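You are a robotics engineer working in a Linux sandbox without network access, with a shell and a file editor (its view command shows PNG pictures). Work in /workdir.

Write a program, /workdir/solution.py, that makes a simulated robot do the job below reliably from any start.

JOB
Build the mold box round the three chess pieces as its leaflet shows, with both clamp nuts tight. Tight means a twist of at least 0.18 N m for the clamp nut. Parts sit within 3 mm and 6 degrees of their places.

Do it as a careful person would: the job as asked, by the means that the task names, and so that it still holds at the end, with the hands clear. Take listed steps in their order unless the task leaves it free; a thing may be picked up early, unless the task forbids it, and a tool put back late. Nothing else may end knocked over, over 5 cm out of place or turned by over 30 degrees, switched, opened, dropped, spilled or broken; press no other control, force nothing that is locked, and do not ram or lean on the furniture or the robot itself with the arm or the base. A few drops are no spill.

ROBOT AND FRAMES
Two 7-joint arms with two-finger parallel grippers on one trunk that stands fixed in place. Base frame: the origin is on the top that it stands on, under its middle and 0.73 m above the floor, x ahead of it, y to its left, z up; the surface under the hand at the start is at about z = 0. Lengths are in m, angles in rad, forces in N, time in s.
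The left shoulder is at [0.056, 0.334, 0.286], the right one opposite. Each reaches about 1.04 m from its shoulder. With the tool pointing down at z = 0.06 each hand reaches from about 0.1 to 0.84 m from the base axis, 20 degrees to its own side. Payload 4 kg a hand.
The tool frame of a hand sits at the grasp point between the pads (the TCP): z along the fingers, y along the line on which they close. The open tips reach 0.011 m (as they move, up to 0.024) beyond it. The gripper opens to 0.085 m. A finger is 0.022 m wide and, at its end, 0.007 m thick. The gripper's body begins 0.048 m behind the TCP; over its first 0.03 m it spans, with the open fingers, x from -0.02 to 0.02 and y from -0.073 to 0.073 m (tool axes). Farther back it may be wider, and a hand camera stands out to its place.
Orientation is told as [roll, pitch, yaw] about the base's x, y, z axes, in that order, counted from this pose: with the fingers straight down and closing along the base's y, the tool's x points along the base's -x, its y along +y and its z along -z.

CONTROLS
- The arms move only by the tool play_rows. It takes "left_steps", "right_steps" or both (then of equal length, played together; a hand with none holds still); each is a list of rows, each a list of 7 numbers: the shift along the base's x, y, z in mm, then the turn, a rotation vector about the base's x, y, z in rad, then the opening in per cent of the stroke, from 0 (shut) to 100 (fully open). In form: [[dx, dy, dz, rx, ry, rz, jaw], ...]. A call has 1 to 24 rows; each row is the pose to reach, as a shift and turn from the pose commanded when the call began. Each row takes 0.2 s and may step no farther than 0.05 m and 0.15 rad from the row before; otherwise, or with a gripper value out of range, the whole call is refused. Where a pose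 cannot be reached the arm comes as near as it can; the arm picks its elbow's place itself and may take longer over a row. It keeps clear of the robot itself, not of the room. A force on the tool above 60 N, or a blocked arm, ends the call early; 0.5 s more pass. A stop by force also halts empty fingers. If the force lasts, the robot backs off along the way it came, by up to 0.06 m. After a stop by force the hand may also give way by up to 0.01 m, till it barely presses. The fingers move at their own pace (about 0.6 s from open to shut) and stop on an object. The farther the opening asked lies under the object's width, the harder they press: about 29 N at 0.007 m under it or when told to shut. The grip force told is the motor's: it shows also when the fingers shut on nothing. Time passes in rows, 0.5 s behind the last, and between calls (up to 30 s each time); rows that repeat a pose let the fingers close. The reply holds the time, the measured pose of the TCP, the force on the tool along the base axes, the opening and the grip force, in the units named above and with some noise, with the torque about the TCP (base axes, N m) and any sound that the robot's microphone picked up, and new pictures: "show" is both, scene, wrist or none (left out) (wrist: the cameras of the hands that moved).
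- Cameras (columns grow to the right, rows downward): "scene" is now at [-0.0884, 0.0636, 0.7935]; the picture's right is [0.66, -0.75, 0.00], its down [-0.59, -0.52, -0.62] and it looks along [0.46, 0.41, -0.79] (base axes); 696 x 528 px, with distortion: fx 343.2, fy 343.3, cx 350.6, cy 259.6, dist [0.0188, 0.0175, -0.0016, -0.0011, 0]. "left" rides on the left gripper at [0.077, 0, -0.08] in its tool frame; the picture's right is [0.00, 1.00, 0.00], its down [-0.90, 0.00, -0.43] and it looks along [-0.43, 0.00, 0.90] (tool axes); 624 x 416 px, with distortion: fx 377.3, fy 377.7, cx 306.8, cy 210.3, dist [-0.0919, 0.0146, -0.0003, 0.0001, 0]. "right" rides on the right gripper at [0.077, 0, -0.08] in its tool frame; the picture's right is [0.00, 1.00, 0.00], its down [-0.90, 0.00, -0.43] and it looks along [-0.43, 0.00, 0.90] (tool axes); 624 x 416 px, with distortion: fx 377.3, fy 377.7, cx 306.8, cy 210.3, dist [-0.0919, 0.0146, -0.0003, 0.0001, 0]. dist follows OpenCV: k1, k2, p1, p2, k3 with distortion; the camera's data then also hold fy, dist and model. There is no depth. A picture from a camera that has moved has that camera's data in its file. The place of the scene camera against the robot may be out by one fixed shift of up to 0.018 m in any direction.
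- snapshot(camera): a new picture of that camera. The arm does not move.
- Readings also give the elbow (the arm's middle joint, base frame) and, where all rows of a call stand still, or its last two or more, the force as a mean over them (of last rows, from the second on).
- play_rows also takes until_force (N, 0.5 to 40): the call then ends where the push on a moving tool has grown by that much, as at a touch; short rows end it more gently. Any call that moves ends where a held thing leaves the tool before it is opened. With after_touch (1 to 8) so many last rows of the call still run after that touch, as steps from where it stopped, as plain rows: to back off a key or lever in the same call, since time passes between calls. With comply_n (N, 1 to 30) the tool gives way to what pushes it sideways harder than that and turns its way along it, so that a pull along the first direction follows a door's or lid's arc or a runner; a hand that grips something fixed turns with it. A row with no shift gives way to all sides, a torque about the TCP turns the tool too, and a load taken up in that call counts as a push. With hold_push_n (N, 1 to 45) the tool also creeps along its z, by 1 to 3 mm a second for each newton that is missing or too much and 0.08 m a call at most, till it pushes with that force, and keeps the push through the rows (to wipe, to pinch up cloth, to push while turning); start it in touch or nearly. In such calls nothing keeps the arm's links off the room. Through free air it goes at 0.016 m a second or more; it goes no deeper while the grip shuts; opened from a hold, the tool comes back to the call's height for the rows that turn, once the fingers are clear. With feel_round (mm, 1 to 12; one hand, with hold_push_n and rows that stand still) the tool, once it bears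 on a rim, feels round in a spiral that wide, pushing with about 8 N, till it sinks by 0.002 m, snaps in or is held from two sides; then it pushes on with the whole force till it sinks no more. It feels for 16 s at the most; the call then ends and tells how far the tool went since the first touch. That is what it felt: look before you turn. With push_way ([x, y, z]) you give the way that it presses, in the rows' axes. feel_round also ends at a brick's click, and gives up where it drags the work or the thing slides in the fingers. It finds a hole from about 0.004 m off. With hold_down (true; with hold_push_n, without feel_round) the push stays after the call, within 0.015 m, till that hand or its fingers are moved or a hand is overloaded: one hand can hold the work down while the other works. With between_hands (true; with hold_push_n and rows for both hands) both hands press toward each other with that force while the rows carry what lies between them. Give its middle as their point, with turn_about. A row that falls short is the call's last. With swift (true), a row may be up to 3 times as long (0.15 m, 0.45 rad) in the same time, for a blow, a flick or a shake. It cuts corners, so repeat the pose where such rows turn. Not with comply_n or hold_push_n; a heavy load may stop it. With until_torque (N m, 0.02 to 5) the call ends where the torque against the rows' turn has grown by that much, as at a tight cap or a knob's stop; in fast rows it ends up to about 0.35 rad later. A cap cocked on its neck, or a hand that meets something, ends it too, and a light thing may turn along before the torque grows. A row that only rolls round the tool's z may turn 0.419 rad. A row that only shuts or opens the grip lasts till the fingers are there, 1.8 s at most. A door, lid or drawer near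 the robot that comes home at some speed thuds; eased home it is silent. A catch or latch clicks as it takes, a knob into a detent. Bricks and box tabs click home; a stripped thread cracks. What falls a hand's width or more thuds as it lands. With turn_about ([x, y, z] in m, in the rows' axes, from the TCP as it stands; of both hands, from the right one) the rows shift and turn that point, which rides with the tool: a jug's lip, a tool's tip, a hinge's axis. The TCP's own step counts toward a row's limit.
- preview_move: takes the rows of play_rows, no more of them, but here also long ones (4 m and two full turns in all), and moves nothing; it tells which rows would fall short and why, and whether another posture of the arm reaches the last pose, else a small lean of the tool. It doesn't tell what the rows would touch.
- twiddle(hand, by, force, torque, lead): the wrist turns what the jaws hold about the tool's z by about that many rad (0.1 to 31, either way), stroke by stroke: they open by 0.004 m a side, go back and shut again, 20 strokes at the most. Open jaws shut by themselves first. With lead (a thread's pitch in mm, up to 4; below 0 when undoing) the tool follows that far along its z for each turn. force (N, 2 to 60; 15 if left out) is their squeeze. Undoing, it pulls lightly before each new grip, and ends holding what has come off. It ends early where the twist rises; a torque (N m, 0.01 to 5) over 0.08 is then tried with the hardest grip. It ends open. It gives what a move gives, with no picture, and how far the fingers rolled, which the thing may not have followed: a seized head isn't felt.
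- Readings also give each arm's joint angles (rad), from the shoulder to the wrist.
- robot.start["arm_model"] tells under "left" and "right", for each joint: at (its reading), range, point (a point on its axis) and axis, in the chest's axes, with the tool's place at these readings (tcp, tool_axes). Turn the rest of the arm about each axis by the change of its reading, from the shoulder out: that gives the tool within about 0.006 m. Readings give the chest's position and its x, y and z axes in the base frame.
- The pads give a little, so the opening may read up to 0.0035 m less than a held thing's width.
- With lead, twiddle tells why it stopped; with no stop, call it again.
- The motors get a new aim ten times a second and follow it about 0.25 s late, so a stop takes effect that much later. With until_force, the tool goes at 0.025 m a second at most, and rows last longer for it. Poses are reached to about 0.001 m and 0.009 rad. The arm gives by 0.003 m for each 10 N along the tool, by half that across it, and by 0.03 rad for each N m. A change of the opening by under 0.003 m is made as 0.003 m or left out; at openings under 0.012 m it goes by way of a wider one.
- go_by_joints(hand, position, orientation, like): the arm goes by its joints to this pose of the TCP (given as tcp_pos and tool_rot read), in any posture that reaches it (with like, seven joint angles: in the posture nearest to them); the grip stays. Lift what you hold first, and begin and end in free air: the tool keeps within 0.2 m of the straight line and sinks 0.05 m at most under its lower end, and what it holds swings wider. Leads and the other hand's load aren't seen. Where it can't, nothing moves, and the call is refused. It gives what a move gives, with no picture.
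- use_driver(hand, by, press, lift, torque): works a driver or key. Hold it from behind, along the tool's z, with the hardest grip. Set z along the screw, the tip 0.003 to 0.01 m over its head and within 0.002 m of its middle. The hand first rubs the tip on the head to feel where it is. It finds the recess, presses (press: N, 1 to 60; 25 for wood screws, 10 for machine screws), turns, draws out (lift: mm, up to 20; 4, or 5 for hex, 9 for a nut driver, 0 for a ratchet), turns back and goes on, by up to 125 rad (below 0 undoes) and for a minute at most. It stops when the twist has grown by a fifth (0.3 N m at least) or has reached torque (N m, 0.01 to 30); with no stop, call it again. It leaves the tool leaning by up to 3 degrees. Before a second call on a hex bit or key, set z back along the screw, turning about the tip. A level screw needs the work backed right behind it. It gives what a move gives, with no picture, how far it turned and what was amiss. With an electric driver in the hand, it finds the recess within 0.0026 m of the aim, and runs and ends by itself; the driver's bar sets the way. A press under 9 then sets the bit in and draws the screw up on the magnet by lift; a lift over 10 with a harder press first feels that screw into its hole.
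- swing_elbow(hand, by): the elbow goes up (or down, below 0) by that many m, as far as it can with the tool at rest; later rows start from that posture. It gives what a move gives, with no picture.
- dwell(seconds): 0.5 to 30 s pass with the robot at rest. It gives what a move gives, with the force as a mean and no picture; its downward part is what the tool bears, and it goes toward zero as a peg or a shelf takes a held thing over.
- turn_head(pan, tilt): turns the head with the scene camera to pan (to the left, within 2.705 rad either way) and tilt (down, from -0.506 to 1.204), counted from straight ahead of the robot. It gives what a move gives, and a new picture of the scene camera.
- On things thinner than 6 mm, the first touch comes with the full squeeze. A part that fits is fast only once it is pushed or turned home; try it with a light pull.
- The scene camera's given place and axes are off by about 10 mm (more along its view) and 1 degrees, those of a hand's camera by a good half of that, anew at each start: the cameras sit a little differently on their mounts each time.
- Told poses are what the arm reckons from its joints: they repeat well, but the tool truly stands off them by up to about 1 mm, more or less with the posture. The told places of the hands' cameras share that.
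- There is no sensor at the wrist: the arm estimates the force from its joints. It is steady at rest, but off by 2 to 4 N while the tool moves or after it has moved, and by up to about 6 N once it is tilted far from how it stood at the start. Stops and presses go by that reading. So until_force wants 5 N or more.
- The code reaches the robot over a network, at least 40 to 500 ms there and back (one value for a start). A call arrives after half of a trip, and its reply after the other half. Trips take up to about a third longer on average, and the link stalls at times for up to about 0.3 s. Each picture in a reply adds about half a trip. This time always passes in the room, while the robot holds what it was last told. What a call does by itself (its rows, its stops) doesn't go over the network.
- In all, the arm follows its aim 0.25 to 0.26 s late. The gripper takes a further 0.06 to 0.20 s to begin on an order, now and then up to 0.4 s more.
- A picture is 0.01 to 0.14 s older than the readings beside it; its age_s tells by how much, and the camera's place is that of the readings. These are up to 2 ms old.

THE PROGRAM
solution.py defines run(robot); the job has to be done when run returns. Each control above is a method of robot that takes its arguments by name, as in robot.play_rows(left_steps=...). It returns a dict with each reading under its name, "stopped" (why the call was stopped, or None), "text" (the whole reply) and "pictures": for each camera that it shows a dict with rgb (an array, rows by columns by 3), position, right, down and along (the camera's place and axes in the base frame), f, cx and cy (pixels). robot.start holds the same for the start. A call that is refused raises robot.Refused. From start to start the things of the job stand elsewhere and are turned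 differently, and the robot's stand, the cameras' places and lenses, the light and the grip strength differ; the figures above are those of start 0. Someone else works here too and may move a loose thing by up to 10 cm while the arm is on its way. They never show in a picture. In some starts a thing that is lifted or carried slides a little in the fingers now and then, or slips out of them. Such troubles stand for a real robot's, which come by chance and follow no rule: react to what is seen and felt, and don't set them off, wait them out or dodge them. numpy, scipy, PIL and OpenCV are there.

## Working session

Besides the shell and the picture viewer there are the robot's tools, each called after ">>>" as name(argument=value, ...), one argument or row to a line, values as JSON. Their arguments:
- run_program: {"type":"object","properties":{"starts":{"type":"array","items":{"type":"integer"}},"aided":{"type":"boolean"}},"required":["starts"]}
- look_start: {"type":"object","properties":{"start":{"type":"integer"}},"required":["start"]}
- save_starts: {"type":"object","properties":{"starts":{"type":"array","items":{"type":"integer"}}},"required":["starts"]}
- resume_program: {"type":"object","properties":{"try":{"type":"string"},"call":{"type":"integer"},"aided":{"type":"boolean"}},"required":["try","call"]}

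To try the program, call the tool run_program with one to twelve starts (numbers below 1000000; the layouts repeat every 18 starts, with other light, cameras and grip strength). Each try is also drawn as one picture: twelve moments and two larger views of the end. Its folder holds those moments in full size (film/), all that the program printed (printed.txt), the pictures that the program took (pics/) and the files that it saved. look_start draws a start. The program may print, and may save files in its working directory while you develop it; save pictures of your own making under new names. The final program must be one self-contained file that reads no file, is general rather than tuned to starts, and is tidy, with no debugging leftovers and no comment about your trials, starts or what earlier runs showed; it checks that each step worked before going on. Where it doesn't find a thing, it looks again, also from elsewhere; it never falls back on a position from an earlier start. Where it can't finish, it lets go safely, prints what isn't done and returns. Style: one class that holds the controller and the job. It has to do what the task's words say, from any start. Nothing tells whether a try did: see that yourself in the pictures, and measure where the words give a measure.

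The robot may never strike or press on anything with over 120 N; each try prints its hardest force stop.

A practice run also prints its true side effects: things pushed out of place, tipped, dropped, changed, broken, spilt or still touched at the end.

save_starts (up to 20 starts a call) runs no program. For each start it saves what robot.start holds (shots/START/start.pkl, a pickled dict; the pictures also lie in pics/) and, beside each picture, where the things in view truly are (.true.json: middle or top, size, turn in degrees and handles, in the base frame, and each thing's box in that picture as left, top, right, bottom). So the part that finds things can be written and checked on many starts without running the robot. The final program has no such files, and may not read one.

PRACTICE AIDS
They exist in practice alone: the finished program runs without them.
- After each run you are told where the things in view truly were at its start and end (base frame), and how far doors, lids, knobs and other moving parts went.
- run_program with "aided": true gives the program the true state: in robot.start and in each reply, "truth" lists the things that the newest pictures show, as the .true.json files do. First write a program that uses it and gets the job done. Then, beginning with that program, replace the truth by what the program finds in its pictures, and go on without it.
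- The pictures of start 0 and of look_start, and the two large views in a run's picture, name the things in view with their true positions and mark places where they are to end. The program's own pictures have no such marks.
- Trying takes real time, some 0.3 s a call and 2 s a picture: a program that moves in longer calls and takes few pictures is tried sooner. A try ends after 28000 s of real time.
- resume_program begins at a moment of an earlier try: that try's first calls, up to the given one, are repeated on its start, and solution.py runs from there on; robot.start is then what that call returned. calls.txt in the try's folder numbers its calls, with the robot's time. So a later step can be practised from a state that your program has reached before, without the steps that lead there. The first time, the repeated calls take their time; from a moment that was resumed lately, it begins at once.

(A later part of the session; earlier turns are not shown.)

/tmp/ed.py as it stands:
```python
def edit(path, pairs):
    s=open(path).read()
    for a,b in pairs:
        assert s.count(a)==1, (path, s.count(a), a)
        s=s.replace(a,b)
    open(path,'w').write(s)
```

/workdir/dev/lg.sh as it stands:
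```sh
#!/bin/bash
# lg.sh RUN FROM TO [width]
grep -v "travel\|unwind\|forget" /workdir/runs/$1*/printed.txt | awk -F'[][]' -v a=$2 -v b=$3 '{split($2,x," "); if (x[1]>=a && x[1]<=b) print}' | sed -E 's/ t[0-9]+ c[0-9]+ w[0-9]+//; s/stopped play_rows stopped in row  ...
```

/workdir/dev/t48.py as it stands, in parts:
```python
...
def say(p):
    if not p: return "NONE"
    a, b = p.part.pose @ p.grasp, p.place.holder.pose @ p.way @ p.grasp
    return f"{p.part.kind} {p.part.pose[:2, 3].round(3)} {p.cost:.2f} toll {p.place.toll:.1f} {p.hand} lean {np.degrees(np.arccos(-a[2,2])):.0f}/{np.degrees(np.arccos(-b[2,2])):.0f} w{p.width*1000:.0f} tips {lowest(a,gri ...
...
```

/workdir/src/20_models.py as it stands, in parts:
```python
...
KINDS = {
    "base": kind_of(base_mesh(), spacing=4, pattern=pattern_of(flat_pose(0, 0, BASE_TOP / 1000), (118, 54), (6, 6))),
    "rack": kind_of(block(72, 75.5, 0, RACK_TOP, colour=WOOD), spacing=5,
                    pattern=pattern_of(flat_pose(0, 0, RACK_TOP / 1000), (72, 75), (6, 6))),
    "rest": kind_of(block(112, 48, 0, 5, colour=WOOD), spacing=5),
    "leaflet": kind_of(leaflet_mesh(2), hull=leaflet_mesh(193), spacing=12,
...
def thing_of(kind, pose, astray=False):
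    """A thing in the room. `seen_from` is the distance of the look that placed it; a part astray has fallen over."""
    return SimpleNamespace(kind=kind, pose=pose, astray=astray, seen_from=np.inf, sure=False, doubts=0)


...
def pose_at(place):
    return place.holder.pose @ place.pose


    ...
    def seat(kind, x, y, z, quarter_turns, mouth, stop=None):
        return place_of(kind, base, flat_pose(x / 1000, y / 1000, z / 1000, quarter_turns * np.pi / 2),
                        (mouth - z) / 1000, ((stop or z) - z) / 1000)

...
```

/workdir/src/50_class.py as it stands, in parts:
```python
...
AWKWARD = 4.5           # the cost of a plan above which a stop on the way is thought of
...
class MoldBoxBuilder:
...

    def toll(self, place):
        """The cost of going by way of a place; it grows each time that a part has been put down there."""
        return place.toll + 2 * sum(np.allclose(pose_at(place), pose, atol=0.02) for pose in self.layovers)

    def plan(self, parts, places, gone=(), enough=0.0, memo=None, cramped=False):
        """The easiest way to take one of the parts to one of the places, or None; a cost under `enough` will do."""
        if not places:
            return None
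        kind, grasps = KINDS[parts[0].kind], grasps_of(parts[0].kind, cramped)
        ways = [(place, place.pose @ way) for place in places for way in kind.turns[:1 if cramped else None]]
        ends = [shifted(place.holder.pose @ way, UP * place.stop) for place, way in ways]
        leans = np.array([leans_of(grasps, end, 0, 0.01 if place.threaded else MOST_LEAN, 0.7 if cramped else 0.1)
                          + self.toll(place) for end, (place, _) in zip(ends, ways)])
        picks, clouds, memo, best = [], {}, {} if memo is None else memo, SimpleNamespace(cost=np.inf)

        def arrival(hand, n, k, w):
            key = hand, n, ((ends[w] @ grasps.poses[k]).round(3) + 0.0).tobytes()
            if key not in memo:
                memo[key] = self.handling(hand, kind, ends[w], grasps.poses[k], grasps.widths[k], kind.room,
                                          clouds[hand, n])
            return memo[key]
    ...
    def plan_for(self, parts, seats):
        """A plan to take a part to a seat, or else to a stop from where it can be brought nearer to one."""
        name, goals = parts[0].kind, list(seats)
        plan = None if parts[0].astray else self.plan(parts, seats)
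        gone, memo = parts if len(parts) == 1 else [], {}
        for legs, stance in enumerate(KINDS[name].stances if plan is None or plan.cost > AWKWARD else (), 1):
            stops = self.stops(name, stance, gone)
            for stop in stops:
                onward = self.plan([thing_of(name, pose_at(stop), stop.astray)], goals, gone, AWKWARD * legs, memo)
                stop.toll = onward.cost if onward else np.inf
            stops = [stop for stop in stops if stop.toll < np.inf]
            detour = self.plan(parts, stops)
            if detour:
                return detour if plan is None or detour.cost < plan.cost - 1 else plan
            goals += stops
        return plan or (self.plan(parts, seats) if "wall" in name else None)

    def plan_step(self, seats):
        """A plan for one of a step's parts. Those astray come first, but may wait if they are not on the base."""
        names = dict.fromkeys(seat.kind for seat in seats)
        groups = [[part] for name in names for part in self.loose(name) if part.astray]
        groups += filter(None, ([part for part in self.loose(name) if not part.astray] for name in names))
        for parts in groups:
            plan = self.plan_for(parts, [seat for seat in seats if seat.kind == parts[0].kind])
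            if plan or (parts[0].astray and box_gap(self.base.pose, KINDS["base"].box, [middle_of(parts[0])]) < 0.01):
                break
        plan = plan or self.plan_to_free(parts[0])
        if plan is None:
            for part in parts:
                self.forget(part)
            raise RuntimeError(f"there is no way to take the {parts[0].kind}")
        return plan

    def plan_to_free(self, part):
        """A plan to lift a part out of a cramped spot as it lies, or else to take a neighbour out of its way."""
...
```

```bash
cd /workdir && python3 - <<'EOF'
exec(open('/workdir/dev/ed.py').read())
edit('src/50_class.py',[
("""        name, goals = parts[0].kind, list(seats)
""","""        name, goals = parts[0].kind, []
"""),
("""                onward = self.plan([thing_of(name, pose_at(stop), stop.astray)], goals, gone, AWKWARD * legs, memo)
""","""                part = thing_of(name, pose_at(stop), stop.astray)
                onward = self.plan([part], goals if stop.astray else seats, gone, AWKWARD * legs, memo)
"""),
("""        return plan or (self.plan(parts, seats) if "wall" in name else None)
""","""        return plan
"""),
("""        for parts in groups:
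            plan = self.plan_for(parts, [seat for seat in seats if seat.kind == parts[0].kind])
""","""        for parts in groups:
            places = [seat for seat in seats if seat.kind == parts[0].kind]
            plan = self.plan_for(parts, places)
"""),
("""        plan = plan or self.plan_to_free(parts[0])
""","""        plan = plan or self.plan_to_free(parts[0]) or self.plan(parts, places)
"""),
])
EOF
python3 -W ignore dev/t48.py | tail -22; sed -n 1,200p dev/t46.py | head -70
```

```text
    1.1s long wall [ 0.264 -0.132] 2.51 toll 0.0 left lean 0/0 w62 tips -0.5 CRAMPED -> table [ 0.184 -0.086  0.003] tilt 90 yaw 91
    0.9s long wall [ 0.184 -0.086] 2.51 toll 0.0 left lean 0/0 w62 tips -0.5 CRAMPED -> table [ 0.259 -0.116  0.003] tilt 90 yaw 91
    0.8s long wall [ 0.259 -0.116] 2.52 toll 0.0 left lean 0/0 w62 tips -0.5 CRAMPED -> table [ 0.188 -0.071  0.003] tilt 90 yaw 61
    0.8s long wall [ 0.188 -0.071] 2.53 toll 0.0 left lean 0/0 w62 tips -0.5 CRAMPED -> table [ 0.263 -0.101  0.003] tilt 90 yaw 61
    0.8s long wall [ 0.263 -0.101] 2.54 toll 0.0 left lean 0/0 w62 tips -0.5 CRAMPED -> table [ 0.199 -0.059  0.003] tilt 90 yaw 31
    0.8s long wall [ 0.199 -0.059] 2.55 toll 0.0 left lean 0/0 w62 tips -0.5 CRAMPED -> table [ 0.274 -0.089  0.003] tilt 90 yaw 31
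    0.8s long wall [ 0.274 -0.089] 2.57 toll 0.0 left lean 0/0 w62 tips -0.5 CRAMPED -> table [ 0.215 -0.055  0.003] tilt 90 yaw 1
    0.7s long wall [ 0.215 -0.055] 2.54 toll 0.0 left lean 0/0 w62 tips -0.5 CRAMPED -> table [ 0.23  -0.059  0.003] tilt 90 yaw -29
    0.7s long wall [ 0.23  -0.059] 2.52 toll 0.0 left lean 0/0 w62 tips -0.5 CRAMPED -> table [ 0.242 -0.07   0.003] tilt 90 yaw -59
    0.7s long wall [ 0.242 -0.07 ] 2.51 toll 0.0 left lean 0/0 w62 tips -0.5 CRAMPED -> table [ 0.317 -0.1    0.003] tilt 90 yaw -59
030_start104 343
    0.6s long wall [ 0.349 -0.195] 9.93 toll 4.6 left lean 50/40 w62 tips -0.6  -> rack [0.344 0.205 0.066] tilt 90 yaw -0
    0.2s long wall [0.344 0.205] 4.75 toll 1.8 right lean 60/30 w5 tips 52.5  -> rack [0.375 0.245 0.004] tilt 0 yaw -0
    0.5s long wall [0.375 0.245] 1.18 toll 0.0 right lean 0/0 w5 tips 40.0  -> base [0.429 0.017 0.016] tilt 0 yaw -89
030_start93 325
    0.5s long wall [0.385 0.196] 9.04 toll 3.8 left lean 40/50 w62 tips -0.6  -> rack [0.293 0.655 0.066] tilt 90 yaw 0
    0.2s long wall [0.293 0.655] 3.83 toll 1.2 left lean 60/30 w5 tips 19.1  -> rack [0.324 0.695 0.004] tilt 0 yaw 0
    0.5s long wall [0.324 0.695] 1.19 toll 0.0 left lean 0/0 w5 tips 40.0  -> base [0.356 0.48  0.016] tilt 0 yaw -90
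030_start105 315
    0.4s long wall [0.161 0.08 ] 8.98 toll 3.9 left lean 40/50 w62 tips -0.6  -> rack [ 0.606 -0.044  0.066] tilt 90 yaw -90
    0.3s long wall [ 0.606 -0.044] 3.88 toll 1.1 left lean 50/40 w5 tips 41.7  -> rack [ 0.646 -0.075  0.004] tilt 0 yaw -90
    0.4s long wall [ 0.646 -0.075] 1.14 toll 0.0 right lean 0/0 w5 tips 40.0  -> base [ 0.433 -0.034  0.016] tilt 0 yaw 180
from lib import *
from t26 import say
import os
from multiprocessing import Pool
RUNS=['029_start72','029_start73','029_start75','029_start76','029_start78','029_start80','029_start81','029_start82','029_start83','029_start84','029_start85','029_start87','026_start38','026_start41','026_start43']
def surveyed(run):
    for f in sorted(glob.glob(f'/workdir/runs/{run}/state_*.pkl')):
        J=job_of(run,int(f[-7:-4]))
        if len(J.area): return J
def case(i):
    rng=np.random.default_rng(i); J=surveyed(RUNS[i%len(RUNS)]); name=NAMES[rng.integers(len(NAMES))]; kind=KINDS[name]
    if not J.loose(name): return None
    # earlier steps done
    for seat in J.seats:
        if seat.kind==name: break
        if J.loose(seat.kind): seat.part=J.loose(seat.kind)[0]; seat.part.pose=pose_at(seat)
    part=J.loose(name)[rng.integers(len(J.loose(name)))]; J.things=all_but(J.things,[part]); cloud=J.cloud(); home=part.pose[:3,3]*[1,1,0]
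    for _ in range(2000):
        lean=name in('post','long wall','short wall') and rng.random()<0.5
        tilt={'rook':95.6,'bishop':101,'pawn':100,'post':90,'nut':rng.choice([0,180,90])}.get(name,90)-(rng.uniform(12,35) if lean else 0)
        R=turn((0,0,rng.uniform(0,6.28)))@turn((np.radians(tilt),0,0))@turn((0,0,0 if 'wall' in name else rng.integers(4)*np.pi/2))
        a=rng.uniform(0,6.28); d=np.array([np.cos(a),np.sin(a),0]); pose=None
        for s in np.arange(0,0.16,0.001):
            p=resting(kind,R,home+d*(0.11*('wall' in name))+(-d*(s-0.06) if 'wall' in name else d*s))
            pts=carry(p,kind.cloud); near=cloud[np.linalg.norm(cloud-pts.mean(0),axis=1)<0.08]
            g=KDTree(near).query(pts)[0].min() if len(near) else 1
            if g<0.0025: break
            pose=p
        else: pose=None if lean or rng.random()<0.9 else pose
        if pose is None: continue
        if lean:
            q=pts[KDTree(near).query(pts)[0].argmin()] if len(near) else None; low=pts[pts[:,2]<0.001].mean(0); mid=pts.mean(0)
            if q is None or (q-mid)[:2]@(mid-low)[:2]<0 or q[2]>0.024: continue
        break
    else: return None
    J.settle(name,pose); part=J.things[-1]; seats=[s for s in J.seats if s.kind==name and not s.part]
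    t=time.time(); p=J.plan_for([part],seats)
    return f'{i} {RUNS[i%len(RUNS)][9:]} {name} {show(pose)} {say(J,p)} {time.time()-t:.0f}s'
if __name__=='__main__':
    NAMES=sys.argv[1].split(','); ids=range(int(sys.argv[2])) if ',' not in sys.argv[2] else [int(x) for x in sys.argv[2].split(',') if x]
    with Pool(2) as P:
        for r in P.imap(case,ids):
            if r: print(r,flush=True)
```

```bash
cd /workdir && python3 - <<'EOF'
exec(open('/workdir/dev/ed.py').read())
edit('src/50_class.py',[
("""        name, goals = parts[0].kind, []
        plan = None if parts[0].astray else self.plan(parts, seats)
        gone, memo = parts if len(parts) == 1 else [], {}
        for legs, stance in enumerate(KINDS[name].stances if plan is None or plan.cost > AWKWARD else (), 1):
""","""        name, goals, plan = parts[0].kind, list(seats), self.plan(parts, seats)
        gone, memo = parts if len(parts) == 1 else [], {}
        for stance in KINDS[name].stances if plan is None or plan.cost > AWKWARD else ():
"""),
("""                part = thing_of(name, pose_at(stop), stop.astray)
                onward = self.plan([part], goals if stop.astray else seats, gone, AWKWARD * legs, memo)
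""","""                onward = self.plan([thing_of(name, pose_at(stop), stop.astray)], goals, gone, AWKWARD, memo)
"""),
("""            places = [seat for seat in seats if seat.kind == parts[0].kind]
            plan = self.plan_for(parts, places)
""","""            plan = self.plan_for(parts, [seat for seat in seats if seat.kind == parts[0].kind])
"""),
("""self.plan_to_free(parts[0]) or self.plan(parts, places)
""","""self.plan_to_free(parts[0])
"""),
("""    def toll(self, place):
        \"\"\"The cost of going by way of a place; it grows each time that a part has been put down there.\"\"\"
""","""    def toll(self, part, place):
        \"\"\"The cost of taking a part to a place; it grows each time that one has been put down there on its way.

        A part astray is first stood up, for a sure grasp; only a wall may go straight to its seat if need be.
        \"\"\"
        if part.astray and place.holder is self.base:
            return AWKWARD if "wall" in part.kind else np.inf
"""),
("+ self.toll(place) for end","+ self.toll(parts[0], place) for end"),
])
s=open('dev/t46.py').read()
s=s.replace("from t26 import say","from t48 import say").replace("t=time.time(); p=J.plan_for([part],seats)","""t=time.time()
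    try: p=J.plan_for([part],seats) or J.plan_to_free(part)
    except RuntimeError: p=None""").replace("say(J,p)","say(p)")
open('dev/t46.py','w').write(s)
EOF
python3 -W ignore dev/t48.py | tail -42 | cut -c1-150
```

```text
   10.6s post [0.1   0.225] 3.85 toll 1.2 right lean 30/30 w20 tips 27.1  -> table [0.465 0.17  0.   ] tilt 0 yaw -60
    0.7s post [0.465 0.17 ] 1.04 toll 0.0 left lean 0/0 w20 tips 45.0  -> base [0.333 0.497 0.008] tilt 0 yaw -90
031_start109 325
    9.0s post [0.18 0.2 ] 2.24 toll 1.6 right lean 0/0 w20 tips 45.0  -> table [0.465 0.17  0.   ] tilt 0 yaw 60
    1.1s post [0.465 0.17 ] 1.36 toll 0.0 left lean 0/0 w20 tips 45.0  -> base [0.333 0.497 0.008] tilt 0 yaw -90
030_start95 434
    3.3s short wall [ 0.307 -0.186] 9.39 toll 2.3 left lean 50/40 w61 tips -0.6  -> rack [0.375 0.206 0.004] tilt 0 yaw -0
    1.8s short wall [0.375 0.206] 2.08 toll 0.0 left lean 0/0 w5 tips 52.0  -> base [ 0.355 -0.013  0.016] tilt 0 yaw -15
030_start98 236
    5.3s short wall [ 0.279 -0.196] 10.33 toll 7.7 left lean 0/0 w62 tips -0.5  -> table [ 0.453 -0.128  0.002] tilt 90 yaw -60
    1.4s short wall [ 0.453 -0.128] 7.70 toll 2.2 left lean 50/40 w61 tips -0.6  -> rack [0.374 0.284 0.004] tilt 0 yaw 0
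    2.1s short wall [0.374 0.284] 2.16 toll 0.0 left lean 0/0 w5 tips 52.0  -> base [ 0.41  -0.005  0.016] tilt 0 yaw 20
030_start90 263
    2.1s short wall [0.384 0.129] 8.03 toll 2.2 left lean 50/40 w61 tips -0.6  -> rack [0.376 0.685 0.004] tilt 0 yaw 0
    1.3s short wall [0.376 0.685] 2.04 toll 0.0 left lean 0/0 w5 tips 52.0  -> base [0.368 0.506 0.016] tilt 0 yaw -2
030_start94 513
    3.7s short wall [0.325 0.834] 2.01 toll 0.0 left lean 0/0 w5 tips 52.0  -> base [0.308 0.64  0.016] tilt 0 yaw 12
    3.5s short wall [0.461 0.322] 11.43 toll 8.7 left lean 0/0 w61 tips -0.5  -> table [0.156 0.78  0.002] tilt 90 yaw 60
    1.3s short wall [0.156 0.78 ] 8.74 toll 2.2 left lean 50/40 w61 tips -0.6  -> rack [0.325 0.834 0.004] tilt 0 yaw 0
    0.4s short wall [0.325 0.834] 2.11 toll 0.0 left lean 0/0 w5 tips 52.0  -> base [0.337 0.507 0.016] tilt 0 yaw 12
030_start103 311
    4.9s short wall [0.239 0.148] 10.98 toll 8.1 right lean 0/0 w62 tips -0.5  -> table [0.306 0.154 0.002] tilt 90 yaw 0
    1.8s short wall [0.306 0.154] 8.07 toll 2.4 left lean 50/40 w61 tips -0.6  -> rack [0.325 0.636 0.004] tilt 0 yaw -0
    1.3s short wall [0.325 0.636] 2.38 toll 0.0 left lean 0/0 w5 tips 52.0  -> base [0.307 0.442 0.016] tilt 0 yaw 7
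030_start106 300
    2.0s short wall [0.406 0.191] 9.30 toll 2.2 left lean 50/40 w61 tips -0.6  -> rack [0.375 0.655 0.004] tilt 0 yaw 0
    1.3s short wall [0.375 0.655] 2.02 toll 0.0 left lean 0/0 w5 tips 52.0  -> base [0.358 0.53  0.016] tilt 0 yaw 3
030_start96 305
    3.0s long wall [ 0.295 -0.109] 12.55 toll 7.6 left lean 30/60 w62 tips -0.5  -> rack [0.343 0.425 0.066] tilt 90 yaw 0
    1.2s long wall [0.343 0.425] 7.84 toll 0.0 left lean 50/40 w5 tips 41.7  -> base [0.393 0.09  0.016] tilt 0 yaw -89
030_start104 343
    1.5s long wall [ 0.349 -0.195] 9.93 toll 4.6 left lean 50/40 w62 tips -0.6  -> rack [0.344 0.205 0.066] tilt 90 yaw -0
    0.8s long wall [0.344 0.205] 4.75 toll 1.8 right lean 60/30 w5 tips 52.5  -> rack [0.375 0.245 0.004] tilt 0 yaw -0
    0.6s long wall [0.375 0.245] 1.18 toll 0.0 right lean 0/0 w5 tips 40.0  -> base [0.429 0.017 0.016] tilt 0 yaw -89
030_start93 325
    0.8s long wall [0.385 0.196] 9.04 toll 3.8 left lean 40/50 w62 tips -0.6  -> rack [0.293 0.655 0.066] tilt 90 yaw 0
    0.6s long wall [0.293 0.655] 3.83 toll 1.2 left lean 60/30 w5 tips 19.1  -> rack [0.324 0.695 0.004] tilt 0 yaw 0
    0.6s long wall [0.324 0.695] 1.19 toll 0.0 left lean 0/0 w5 tips 40.0  -> base [0.356 0.48  0.016] tilt 0 yaw -90
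030_start105 315
    0.7s long wall [0.161 0.08 ] 8.98 toll 3.9 left lean 40/50 w62 tips -0.6  -> rack [ 0.606 -0.044  0.066] tilt 90 yaw -90
    1.0s long wall [ 0.606 -0.044] 3.88 toll 1.1 left lean 50/40 w5 tips 41.7  -> rack [ 0.646 -0.075  0.004] tilt 0 yaw -90
    0.6s long wall [ 0.646 -0.075] 1.14 toll 0.0 right lean 0/0 w5 tips 40.0  -> base [ 0.433 -0.034  0.016] tilt 0 yaw 180
```

```bash
cd /workdir && dev/lg.sh 031_start117 66 100 150 | head -40; echo; grep -E "TROUBLE|SETTLE pawn|plan pawn|stopped|shows pawn" runs/030_start97/printed.txt | sed -E 's/ t[0-9]+ c[0-9]+ w[0-9]+//; s/stopped play_rows stopped in row ([0-9]+) \((left|right) hand\): the force on the tool changed by as much as was asked; the commanded pose now lies on the row.s line, as far along as the tool got/TOUCH row \1/' | cut -c1-170 | head -22
```

```text
[ 66] track base True [357.2 34.3 0. ] [ 0. 0. -84.1] 
[ 66] grip [ 0.4 -0.9 47.1] [-178.7 -2.5 150. ] 0.92 100 0.32 w 0.0262 
[ 68] TOUCH row 4 [0.3532, 0.0754, 0.0657] [-1.1, 1.0, -0.1] 0.0262
[ 69] feel ool went since the first touch: [0.0003, 0.0012, -0.0013] | chest position: [0.0001, -0.0001, 0.2858] | chest axes: [[1.0, 0.0, 0.0001], [0
[ 70] TOUCH row 3 [0.3539, 0.0769, 0.0643] [0.0, -2.9, 1.4] 0.0262
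[ 72] track base True [356.8 35.4 0. ] [ 0. 0. -84.2] 
[ 72] grip [ 0.4 -1.6 52.3] [179.9 -0.8 150.1] 0.98 120 0.26 w 0.0262 
[ 74] track base True [356.6 35.5 0. ] [ 0. 0. -84.3] 
[ 74] grip [ 1.3 -1.5 43.8] [177.2 3.9 150.1] 0.98 66 0.37 w 0.0262 
[ 76] TOUCH row 4 [0.3558, 0.0723, 0.0642] [1.0, 2.1, 0.8] 0.0262
[ 77] feel ol went since the first touch: [-0.0009, 0.0008, -0.0017] | chest position: [0.0001, -0.0001, 0.2858] | chest axes: [[1.0, 0.0, 0.0001], [0
[ 78] TOUCH row 4 [0.3551, 0.0733, 0.0619] [1.0, 0.6, 0.1] 0.0262
[ 80] track base True [358.1 34.8 0. ] [ 0. 0. -84.7] 
[ 80] grip [-3.2 -1.4 48.9] [174. 9.4 149.8] 0.97 95 0.28 w 0.0262 
[ 82] track base True [358. 35.1 0. ] [ 0. 0. -84.8] 
[ 82] grip [-2.2 -1.5 41.9] [175.8 6.4 150.1] 0.94 88 0.27 w 0.0262 
[ 84] TOUCH row 3 [0.3574, 0.0726, 0.0619] [1.7, 3.2, 1.5] 0.0262
[ 85] feel ol went since the first touch: [-0.0024, 0.0004, -0.0006] | chest position: [0.0001, -0.0001, 0.2858] | chest axes: [[1.0, 0.0, 0.0001], [0
[ 86] TOUCH row 3 [0.3552, 0.0732, 0.0611] [-0.3, 1.6, 0.2] 0.0262
[ 87] TROUBLE RuntimeError('the rook did not go into its place')
[ 90] TOUCH row 7 [0.4643, -0.3056, 0.0502] [0.9, 1.2, 1.7] 0.0262
[ 91] delivered rook table [ 460.4 -304.7 0. ] [-0. -0. -0.3]
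[ 94] track base True [357.9 34.6 0. ] [ 0. 0. -84.8] 
[ 94] inspected
[ 94] plan rook [ 0.46 -0.305] 0.61 right lean 0/0 w27 -> base [0.354 0.073 0.011] tilt 0
[ 96] measure rook True [ 461.4 -306.1 0. ] [-0. 0. -0.] 
[ 96] approached rook [ 0.461 -0.306] 0.56 right lean 0/0 w27 -> base [0.354 0.073 0.011] tilt 0
[ 99] shows rook True [ 0.2 0.4 -0. ] 

[ 96] plan pawn [ 0.356 -0.146] 0.96 right lean 0/0 w18  -> base [ 0.371 -0.024  0.011] tilt 0
[101]   shows pawn True [-0.1 -0.1  0.2] err [ 0.7 -0.6  0.2] yaw -154 tilt 0
[106] TROUBLE RuntimeError('the pawn has shifted in the fingers')
[138] SETTLE pawn [105.4 -17.    6.1] [-26.1  -9.7 -73.4] astray err [-118.2  -34.     0.7] yaw 139 tilt 0
[138] plan pawn [ 0.105 -0.017] 1.00 right lean 28/0 w18  -> table [0.198 0.21  0.   ] tilt 0
[140]   shows pawn True [-0.2  0.2  0. ] err [-118.4  -34.     0.7] yaw 139 tilt 0
[143]   shows pawn True [0. 0. 0.] err [-118.4  -34.     0.7] yaw 139 tilt 0
[145] TROUBLE RuntimeError('the fingers did not close on the pawn')
[159] SETTLE pawn [105.3 -17.2   6.3] [-27.5  -7.9 -63.2] astray err [-118.7  -33.1    0.8] yaw 146 tilt 0
[159] plan pawn [ 0.105 -0.017] 1.61 right lean 29/0 w18  -> table [0.198 0.21  0.   ] tilt 0
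[163]   shows pawn True [0. 0. 0.] err [-118.7  -33.1    0.8] yaw 146 tilt 0
[166]   shows pawn True [0. 0. 0.] err [-118.7  -33.1    0.8] yaw 146 tilt 0
[168] TROUBLE RuntimeError('the fingers did not close on the pawn')
[180] SETTLE pawn [105.7 -16.5   5.7] [-23.9 -10.8 -84.4] astray err [-117.7  -34.8    0.7] yaw 133 tilt 0
[180] plan pawn [ 0.106 -0.017] 1.56 left lean 26/0 w18  -> table [ 0.138 -0.15   0.   ] tilt 0
[186]   shows pawn True [-1.2  0.4  0. ] err [-118.8  -34.5    0.7] yaw 132 tilt 0
[189]   shows pawn True [0. 0. 0.] err [-118.8  -34.5    0.7] yaw 132 tilt 0
[191] TROUBLE RuntimeError('the fingers did not close on the pawn')
[204] SETTLE pawn [104.8 -14.1   5.9] [ -27.     3.2 -119. ] astray err [-118.9  -42.9    0.7] yaw 69 tilt 0
[204] plan pawn [ 0.105 -0.014] 1.19 left lean 17/10 w18  -> table [ 0.138 -0.15   0.   ] tilt 0
[206]   shows pawn True [-0.1 -0.2  0. ] err [-119.1  -43.2    0.7] yaw 68 tilt 0
[209]   shows pawn True [0. 0. 0.] err [-119.1  -43.2    0.7] yaw 68 tilt 0
```

```bash
cd /workdir; ls; ls runs | tail -8; wc -l src/*.py; cat dev/build.sh; cat dev/hook.py
```

```text
dev
pics
runs
shots
solution.py
src
src_v1
src_v2
src_v2b
src_v3
src_v4
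src_v5
start0
v
031_start113
031_start114
031_start115
031_start116
031_start117
031_start118
031_start119
032_start109
    17 src/00_head.py
   147 src/10_geometry.py
   252 src/20_models.py
   211 src/30_arm.py
   498 src/40_vision.py
  1094 src/50_class.py
  2219 total
#!/bin/bash
cd /workdir; cat src/*.py > solution.py; for h in "$@"; do cat dev/$h >> solution.py; done; python3 -c "import ast;ast.parse(open('solution.py').read())"


# ======== DEV HOOK (not part of the final program) ========
import time as _time, traceback as _tb, pickle as _pickle
np.set_printoptions(precision=3, suppress=True, linewidth=200)
_NAMES = {"base": "mold base", "rook": "resin rook", "bishop": "resin bishop", "pawn": "resin pawn", "post": "corner post",
          "frame": "top frame", "nut": "clamp nut", "long wall": "long wall", "short wall": "short wall", "leaflet": "leaflet"}
def _show(pose):
    return f'{np.round(pose[:3,3]*1000,1)} {np.round(np.degrees(Rotation.from_matrix(pose[:3,:3]).as_euler("xyz")),1)}'
_S = SimpleNamespace(job=None, n=0, truth={}, view=0, cpu=_time.process_time(), drawn=0, wall=_time.time())
def _log(*a):
    print(f'[{_S.n:3d} t{_S.job.readings["t"]:.0f} c{_time.process_time()-_S.cpu:.0f} w{_time.time()-_S.wall:.0f}]', *a, flush=True)
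class _Robot:
    def __init__(s, r): s.r = r; s.start = r.start; s.Refused = r.Refused; s.note(r.start)
    def note(s, reply):
        if reply.get("truth"): _S.truth = reply["truth"]
    def __getattr__(s, name):
        def f(**k):
            _S.n += 1
            reply = getattr(s.r, name)(**k); s.note(reply)
            if name == "twiddle": _log("   tw", round(k["by"], 2), k["torque"], reply.get("fingers rolled"), reply.get("strokes"), reply.get(k["hand"] + "_grip_force"))
            if name == "play_rows" and "feel_round" in k: _log("   feel", reply["text"][-200:].replace("\n", " | "))
            if reply.get("sound") or "sound" in reply.get("text", "") or "heard" in reply.get("text", ""): _log("   SOUND", reply.get("sound"), reply["text"][-160:].replace("\n", " | "))
            if reply.get("stopped"):
                h = k.get("hand") or ("left" if "left_steps" in k else "right")
                _log("   stopped", name, reply["stopped"], reply.get(h + "_tcp_pos"), reply.get(h + "_ft_force"), reply.get(h + "_gripper_width"))
            return reply
        return f
def _err(thing, pose=None):
    pose = thing.pose if pose is None else pose
    if thing.kind not in _NAMES: return ""
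    m = carry(pose, KINDS[thing.kind].middle)
    ts = [t for t in _S.truth if t["name"] == _NAMES.get(thing.kind)]
    if thing.kind == "leaflet": m = carry(pose, (0, 0.0965, 0.1325))
    if not ts: return ""
    t = min(ts, key=lambda t: np.linalg.norm(m - t["centre"]))
    return f'err {np.round((m - t["centre"]) * 1000, 1)} yaw {(np.degrees(yaw_of(pose)) - t["yaw"] + 180) % 360 - 180:.0f} tilt {t["tilt"]}'
def _draw(view, bodies, name, others=()):
    im = cv2.resize(np.clip(view.rgb[..., ::-1], 0, 255).astype("u1"), None, fx=1.5, fy=1.5, interpolation=cv2.INTER_CUBIC)
    for k, (m, p) in enumerate(bodies):
        for q in outline(view, m, p, list(others) + bodies[:k] + bodies[k+1:]).pixels:
            cv2.circle(im, tuple(np.round((q + 0.5) * 1.5 - 0.5).astype(int)), 1, (0, 0, 255), -1)
    cv2.imwrite(f"d{_S.n:03d}_{name}.jpg", im)
def _wrap(name, after):
    old = getattr(MoldBoxBuilder, name)
    def new(self, *a, **k):
        t = _time.process_time(); r = old(self, *a, **k); _S.cpu += _time.process_time() - _time.process_time()
        after(self, r, *a, **k); return r
    setattr(MoldBoxBuilder, name, new)
def _things(self, *a, **k):
    for t in self.things: _log("  ", t.kind, _show(t.pose), t.sure, _err(t))
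_wrap("get_bearings", lambda s, r: (_log("mounts", {h: _show(m) for h, m in s.mounts.items()}), _things(s)))
_wrap("survey", _things)
_wrap("find_base", lambda s, r, v: _log("find_base", v.camera, _show(r.pose), round(r.support, 2), r.count, round(r.miss, 2)))
_wrap("unwind", lambda s, r, h, *a: _log("unwind", h, np.round(s.joints(h), 2)))
_wrap("swing", lambda s, r, h, *a: r or _log("SWING refused", h, np.round(a[0], 2)))
_wrap("travel", lambda s, r, h, g: _log("travel", h, np.round(g[:3, 3], 3), np.round(tool_angles(g), 2), "J", np.round(s.joints(h), 2)))
def _say(p):
    if not p: return "NONE"
    a, b = p.part.pose @ p.grasp, p.place.holder.pose @ p.way @ p.grasp
    return f"{p.part.kind} {p.part.pose[:2, 3].round(3)} {p.cost:.2f} {p.hand} lean {np.degrees(np.arccos(-a[2,2])):.0f}/{np.degrees(np.arccos(-b[2,2])):.0f} w{p.width*1000:.0f} {'CRAMPED' * p.cramped} -> {p.place.holder.kind} {pose_at(p.place)[:3,3].round(3)} tilt {np.degrees(tilt_of(p.place.pose)):.0f}"
_wrap("plan_for", lambda s, r, *a: _log("plan", _say(r)))
_wrap("plan_step", lambda s, r, *a: _log("plan_step", _say(r)))
_wrap("approach", lambda s, r, *a: _log("approached", _say(r)))
_wrap("measure", lambda s, r, p, v: (_log("measure", p.kind, r, _show(p.pose), _err(p)), _draw(v, [body_of(p)], "measure", s.bodies(p))))
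_wrap("pick", lambda s, r, p: _log("picked", p.part.kind, "width", s.width(p.hand), "grip", _show(p.part.grip)))
_wrap("feel_grip", lambda s, r, h, v: (_log("  grip", _show(s.load.grip), round(r.support, 2), r.count, round(r.miss, 2), "w", s.width(h), _err(s.load, r.pose)),
      _draw(v, [(face_of(s.load), r.pose)], "grip", s.bodies(s.load))))
_wrap("track", lambda s, r, h, *a: _log("  track", h.kind, r, _show(h.pose), _err(h)))
_wrap("insert", lambda s, r, h, p, w: _log("inserted", p.kind, p.holder.kind, s.readings[h + "_ft_force"]))
_wrap("fill", lambda s, r, seats: _AID and _log("filled", [(t["name"], np.round(1000 * carry(inverse(s.base.pose), t["centre"]), 1), t["tilt"], t["foot_top_z"]) for t in _S.truth if t["name"] in [_NAMES[q.kind] for q in seats]]))
def _tr(self, *names):
    return [(t["name"][-5:], np.round(1000 * carry(inverse(self.base.pose), t["centre"]), 1).tolist(), t["yaw"], t["tilt"]) for t in _S.truth if t["name"] in names]
_wrap("sits", lambda s, r, seat, v: r or (_log("  sits", seat.kind, seat.pose[:2, 3], r), r is False and _draw(v, [(KINDS[seat.kind].face, seat.part.pose)], "sits_" + seat.kind[:4], s.bodies(seat.part))))
_wrap("inspect", lambda s, r: _log("inspected"))
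_wrap("twiddle", lambda s, r, h, turns, torque: (_log("twiddle", h, turns, torque, r, _show(s.tool(h))), _AID and (s.call("snapshot", camera=h), _log("     ", _tr(s, "clamp nut", "top frame", "mold base")))))
_wrap("deliver", lambda s, r, h, p, w: _log("delivered", p.kind, p.holder.kind, _show(pose_at(p))))
_wrap("press_home", lambda s, r, h, seat: _log("pressed", s.tool(h)[2, 3].round(4), s.readings[h + "_ft_force"]))
_wrap("tighten", lambda s, r, seat: _log("TIGHTEN", seat.pose[0, 3], r))
_wrap("crank", lambda s, r, h: _log("  crank"))
TIME_LIMIT = 2300
_wrap("seek", lambda s, r, k: _log("sought", k))
_wrap("examine", lambda s, r, names, spots, *a: _log("examined", names, spots[16].round(3)))
_wrap("settle", lambda s, r, name, pose: _log("SETTLE", name, _show(pose), "astray" * s.things[-1].astray, _err(s.things[-1])))
_wrap("forget", lambda s, r, p: _log("  forget", p.kind, p.pose[:3, 3].round(3)))
def _dump(self, *a):
    state = {k: v for k, v in vars(self).items() if k not in ("robot", "overview", "album")}
    state["readings"] = {k: v for k, v in state["readings"].items() if k not in ("pictures", "truth")}
    _pickle.dump(state, open(f"state_{_S.n:03d}.pkl", "wb"))
_wrap("advance", _dump)
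_adv = MoldBoxBuilder.advance
def _advance(self):
    try: return _adv(self)
    except Exception as e:
        _log("TROUBLE", repr(e))
        if not isinstance(e, RuntimeError): _tb.print_exc(file=__import__("sys").stdout)
        raise
MoldBoxBuilder.advance = _advance
_oldshows = shows_part
def shows_part(view, part, others):
    before = part.pose; r = _oldshows(view, part, others)
    _log("  shows", part.kind, r, np.round(1000 * (part.pose - before)[:3, 3], 1), _err(part))
    if not r: _draw(view, [body_of(part)], "shows", others)
    return r
_AID = False
_RESUME = None
_look = MoldBoxBuilder.look
def _looked(self, camera, picture=None):
    view = _look(self, camera, picture)
    state = dict(n=_S.n, camera=camera, pose=view.pose, told=view.told, cast=np.median(self.casts[camera], axis=0), things=[dict(vars(t)) for t in self.things],
                 load=self.load and dict(vars(self.load)), tool=camera in HANDS and self.tool(camera), width=camera in HANDS and self.width(camera), truth=_S.truth)
    with open("looks.pkl", "ab") as f: _pickle.dump(state, f)
    return view
MoldBoxBuilder.look = _looked
def run(robot):
    global _AID
    print("wall", _time.strftime("%H:%M:%S"), __import__("os").getcwd())
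    _AID = bool(robot.start.get("truth"))
    if _RESUME:
        import base64, zlib
        _S.job = MoldBoxBuilder.__new__(MoldBoxBuilder)
        vars(_S.job).update(_pickle.loads(zlib.decompress(base64.b64decode(_RESUME[1]))), robot=_Robot(robot), overview=[], album=[])
        _S.job.readings.update(robot.start); _S.n = _RESUME[0]
        if "_after_resume" in globals(): _after_resume(_S.job)
    else:
        _S.job = MoldBoxBuilder(_Robot(robot))
    try: _S.job.run()
    except Exception: _tb.print_exc(file=__import__("sys").stdout)
    _log("end")
    print(" " * 2500 * (not _RESUME) + "end")
```

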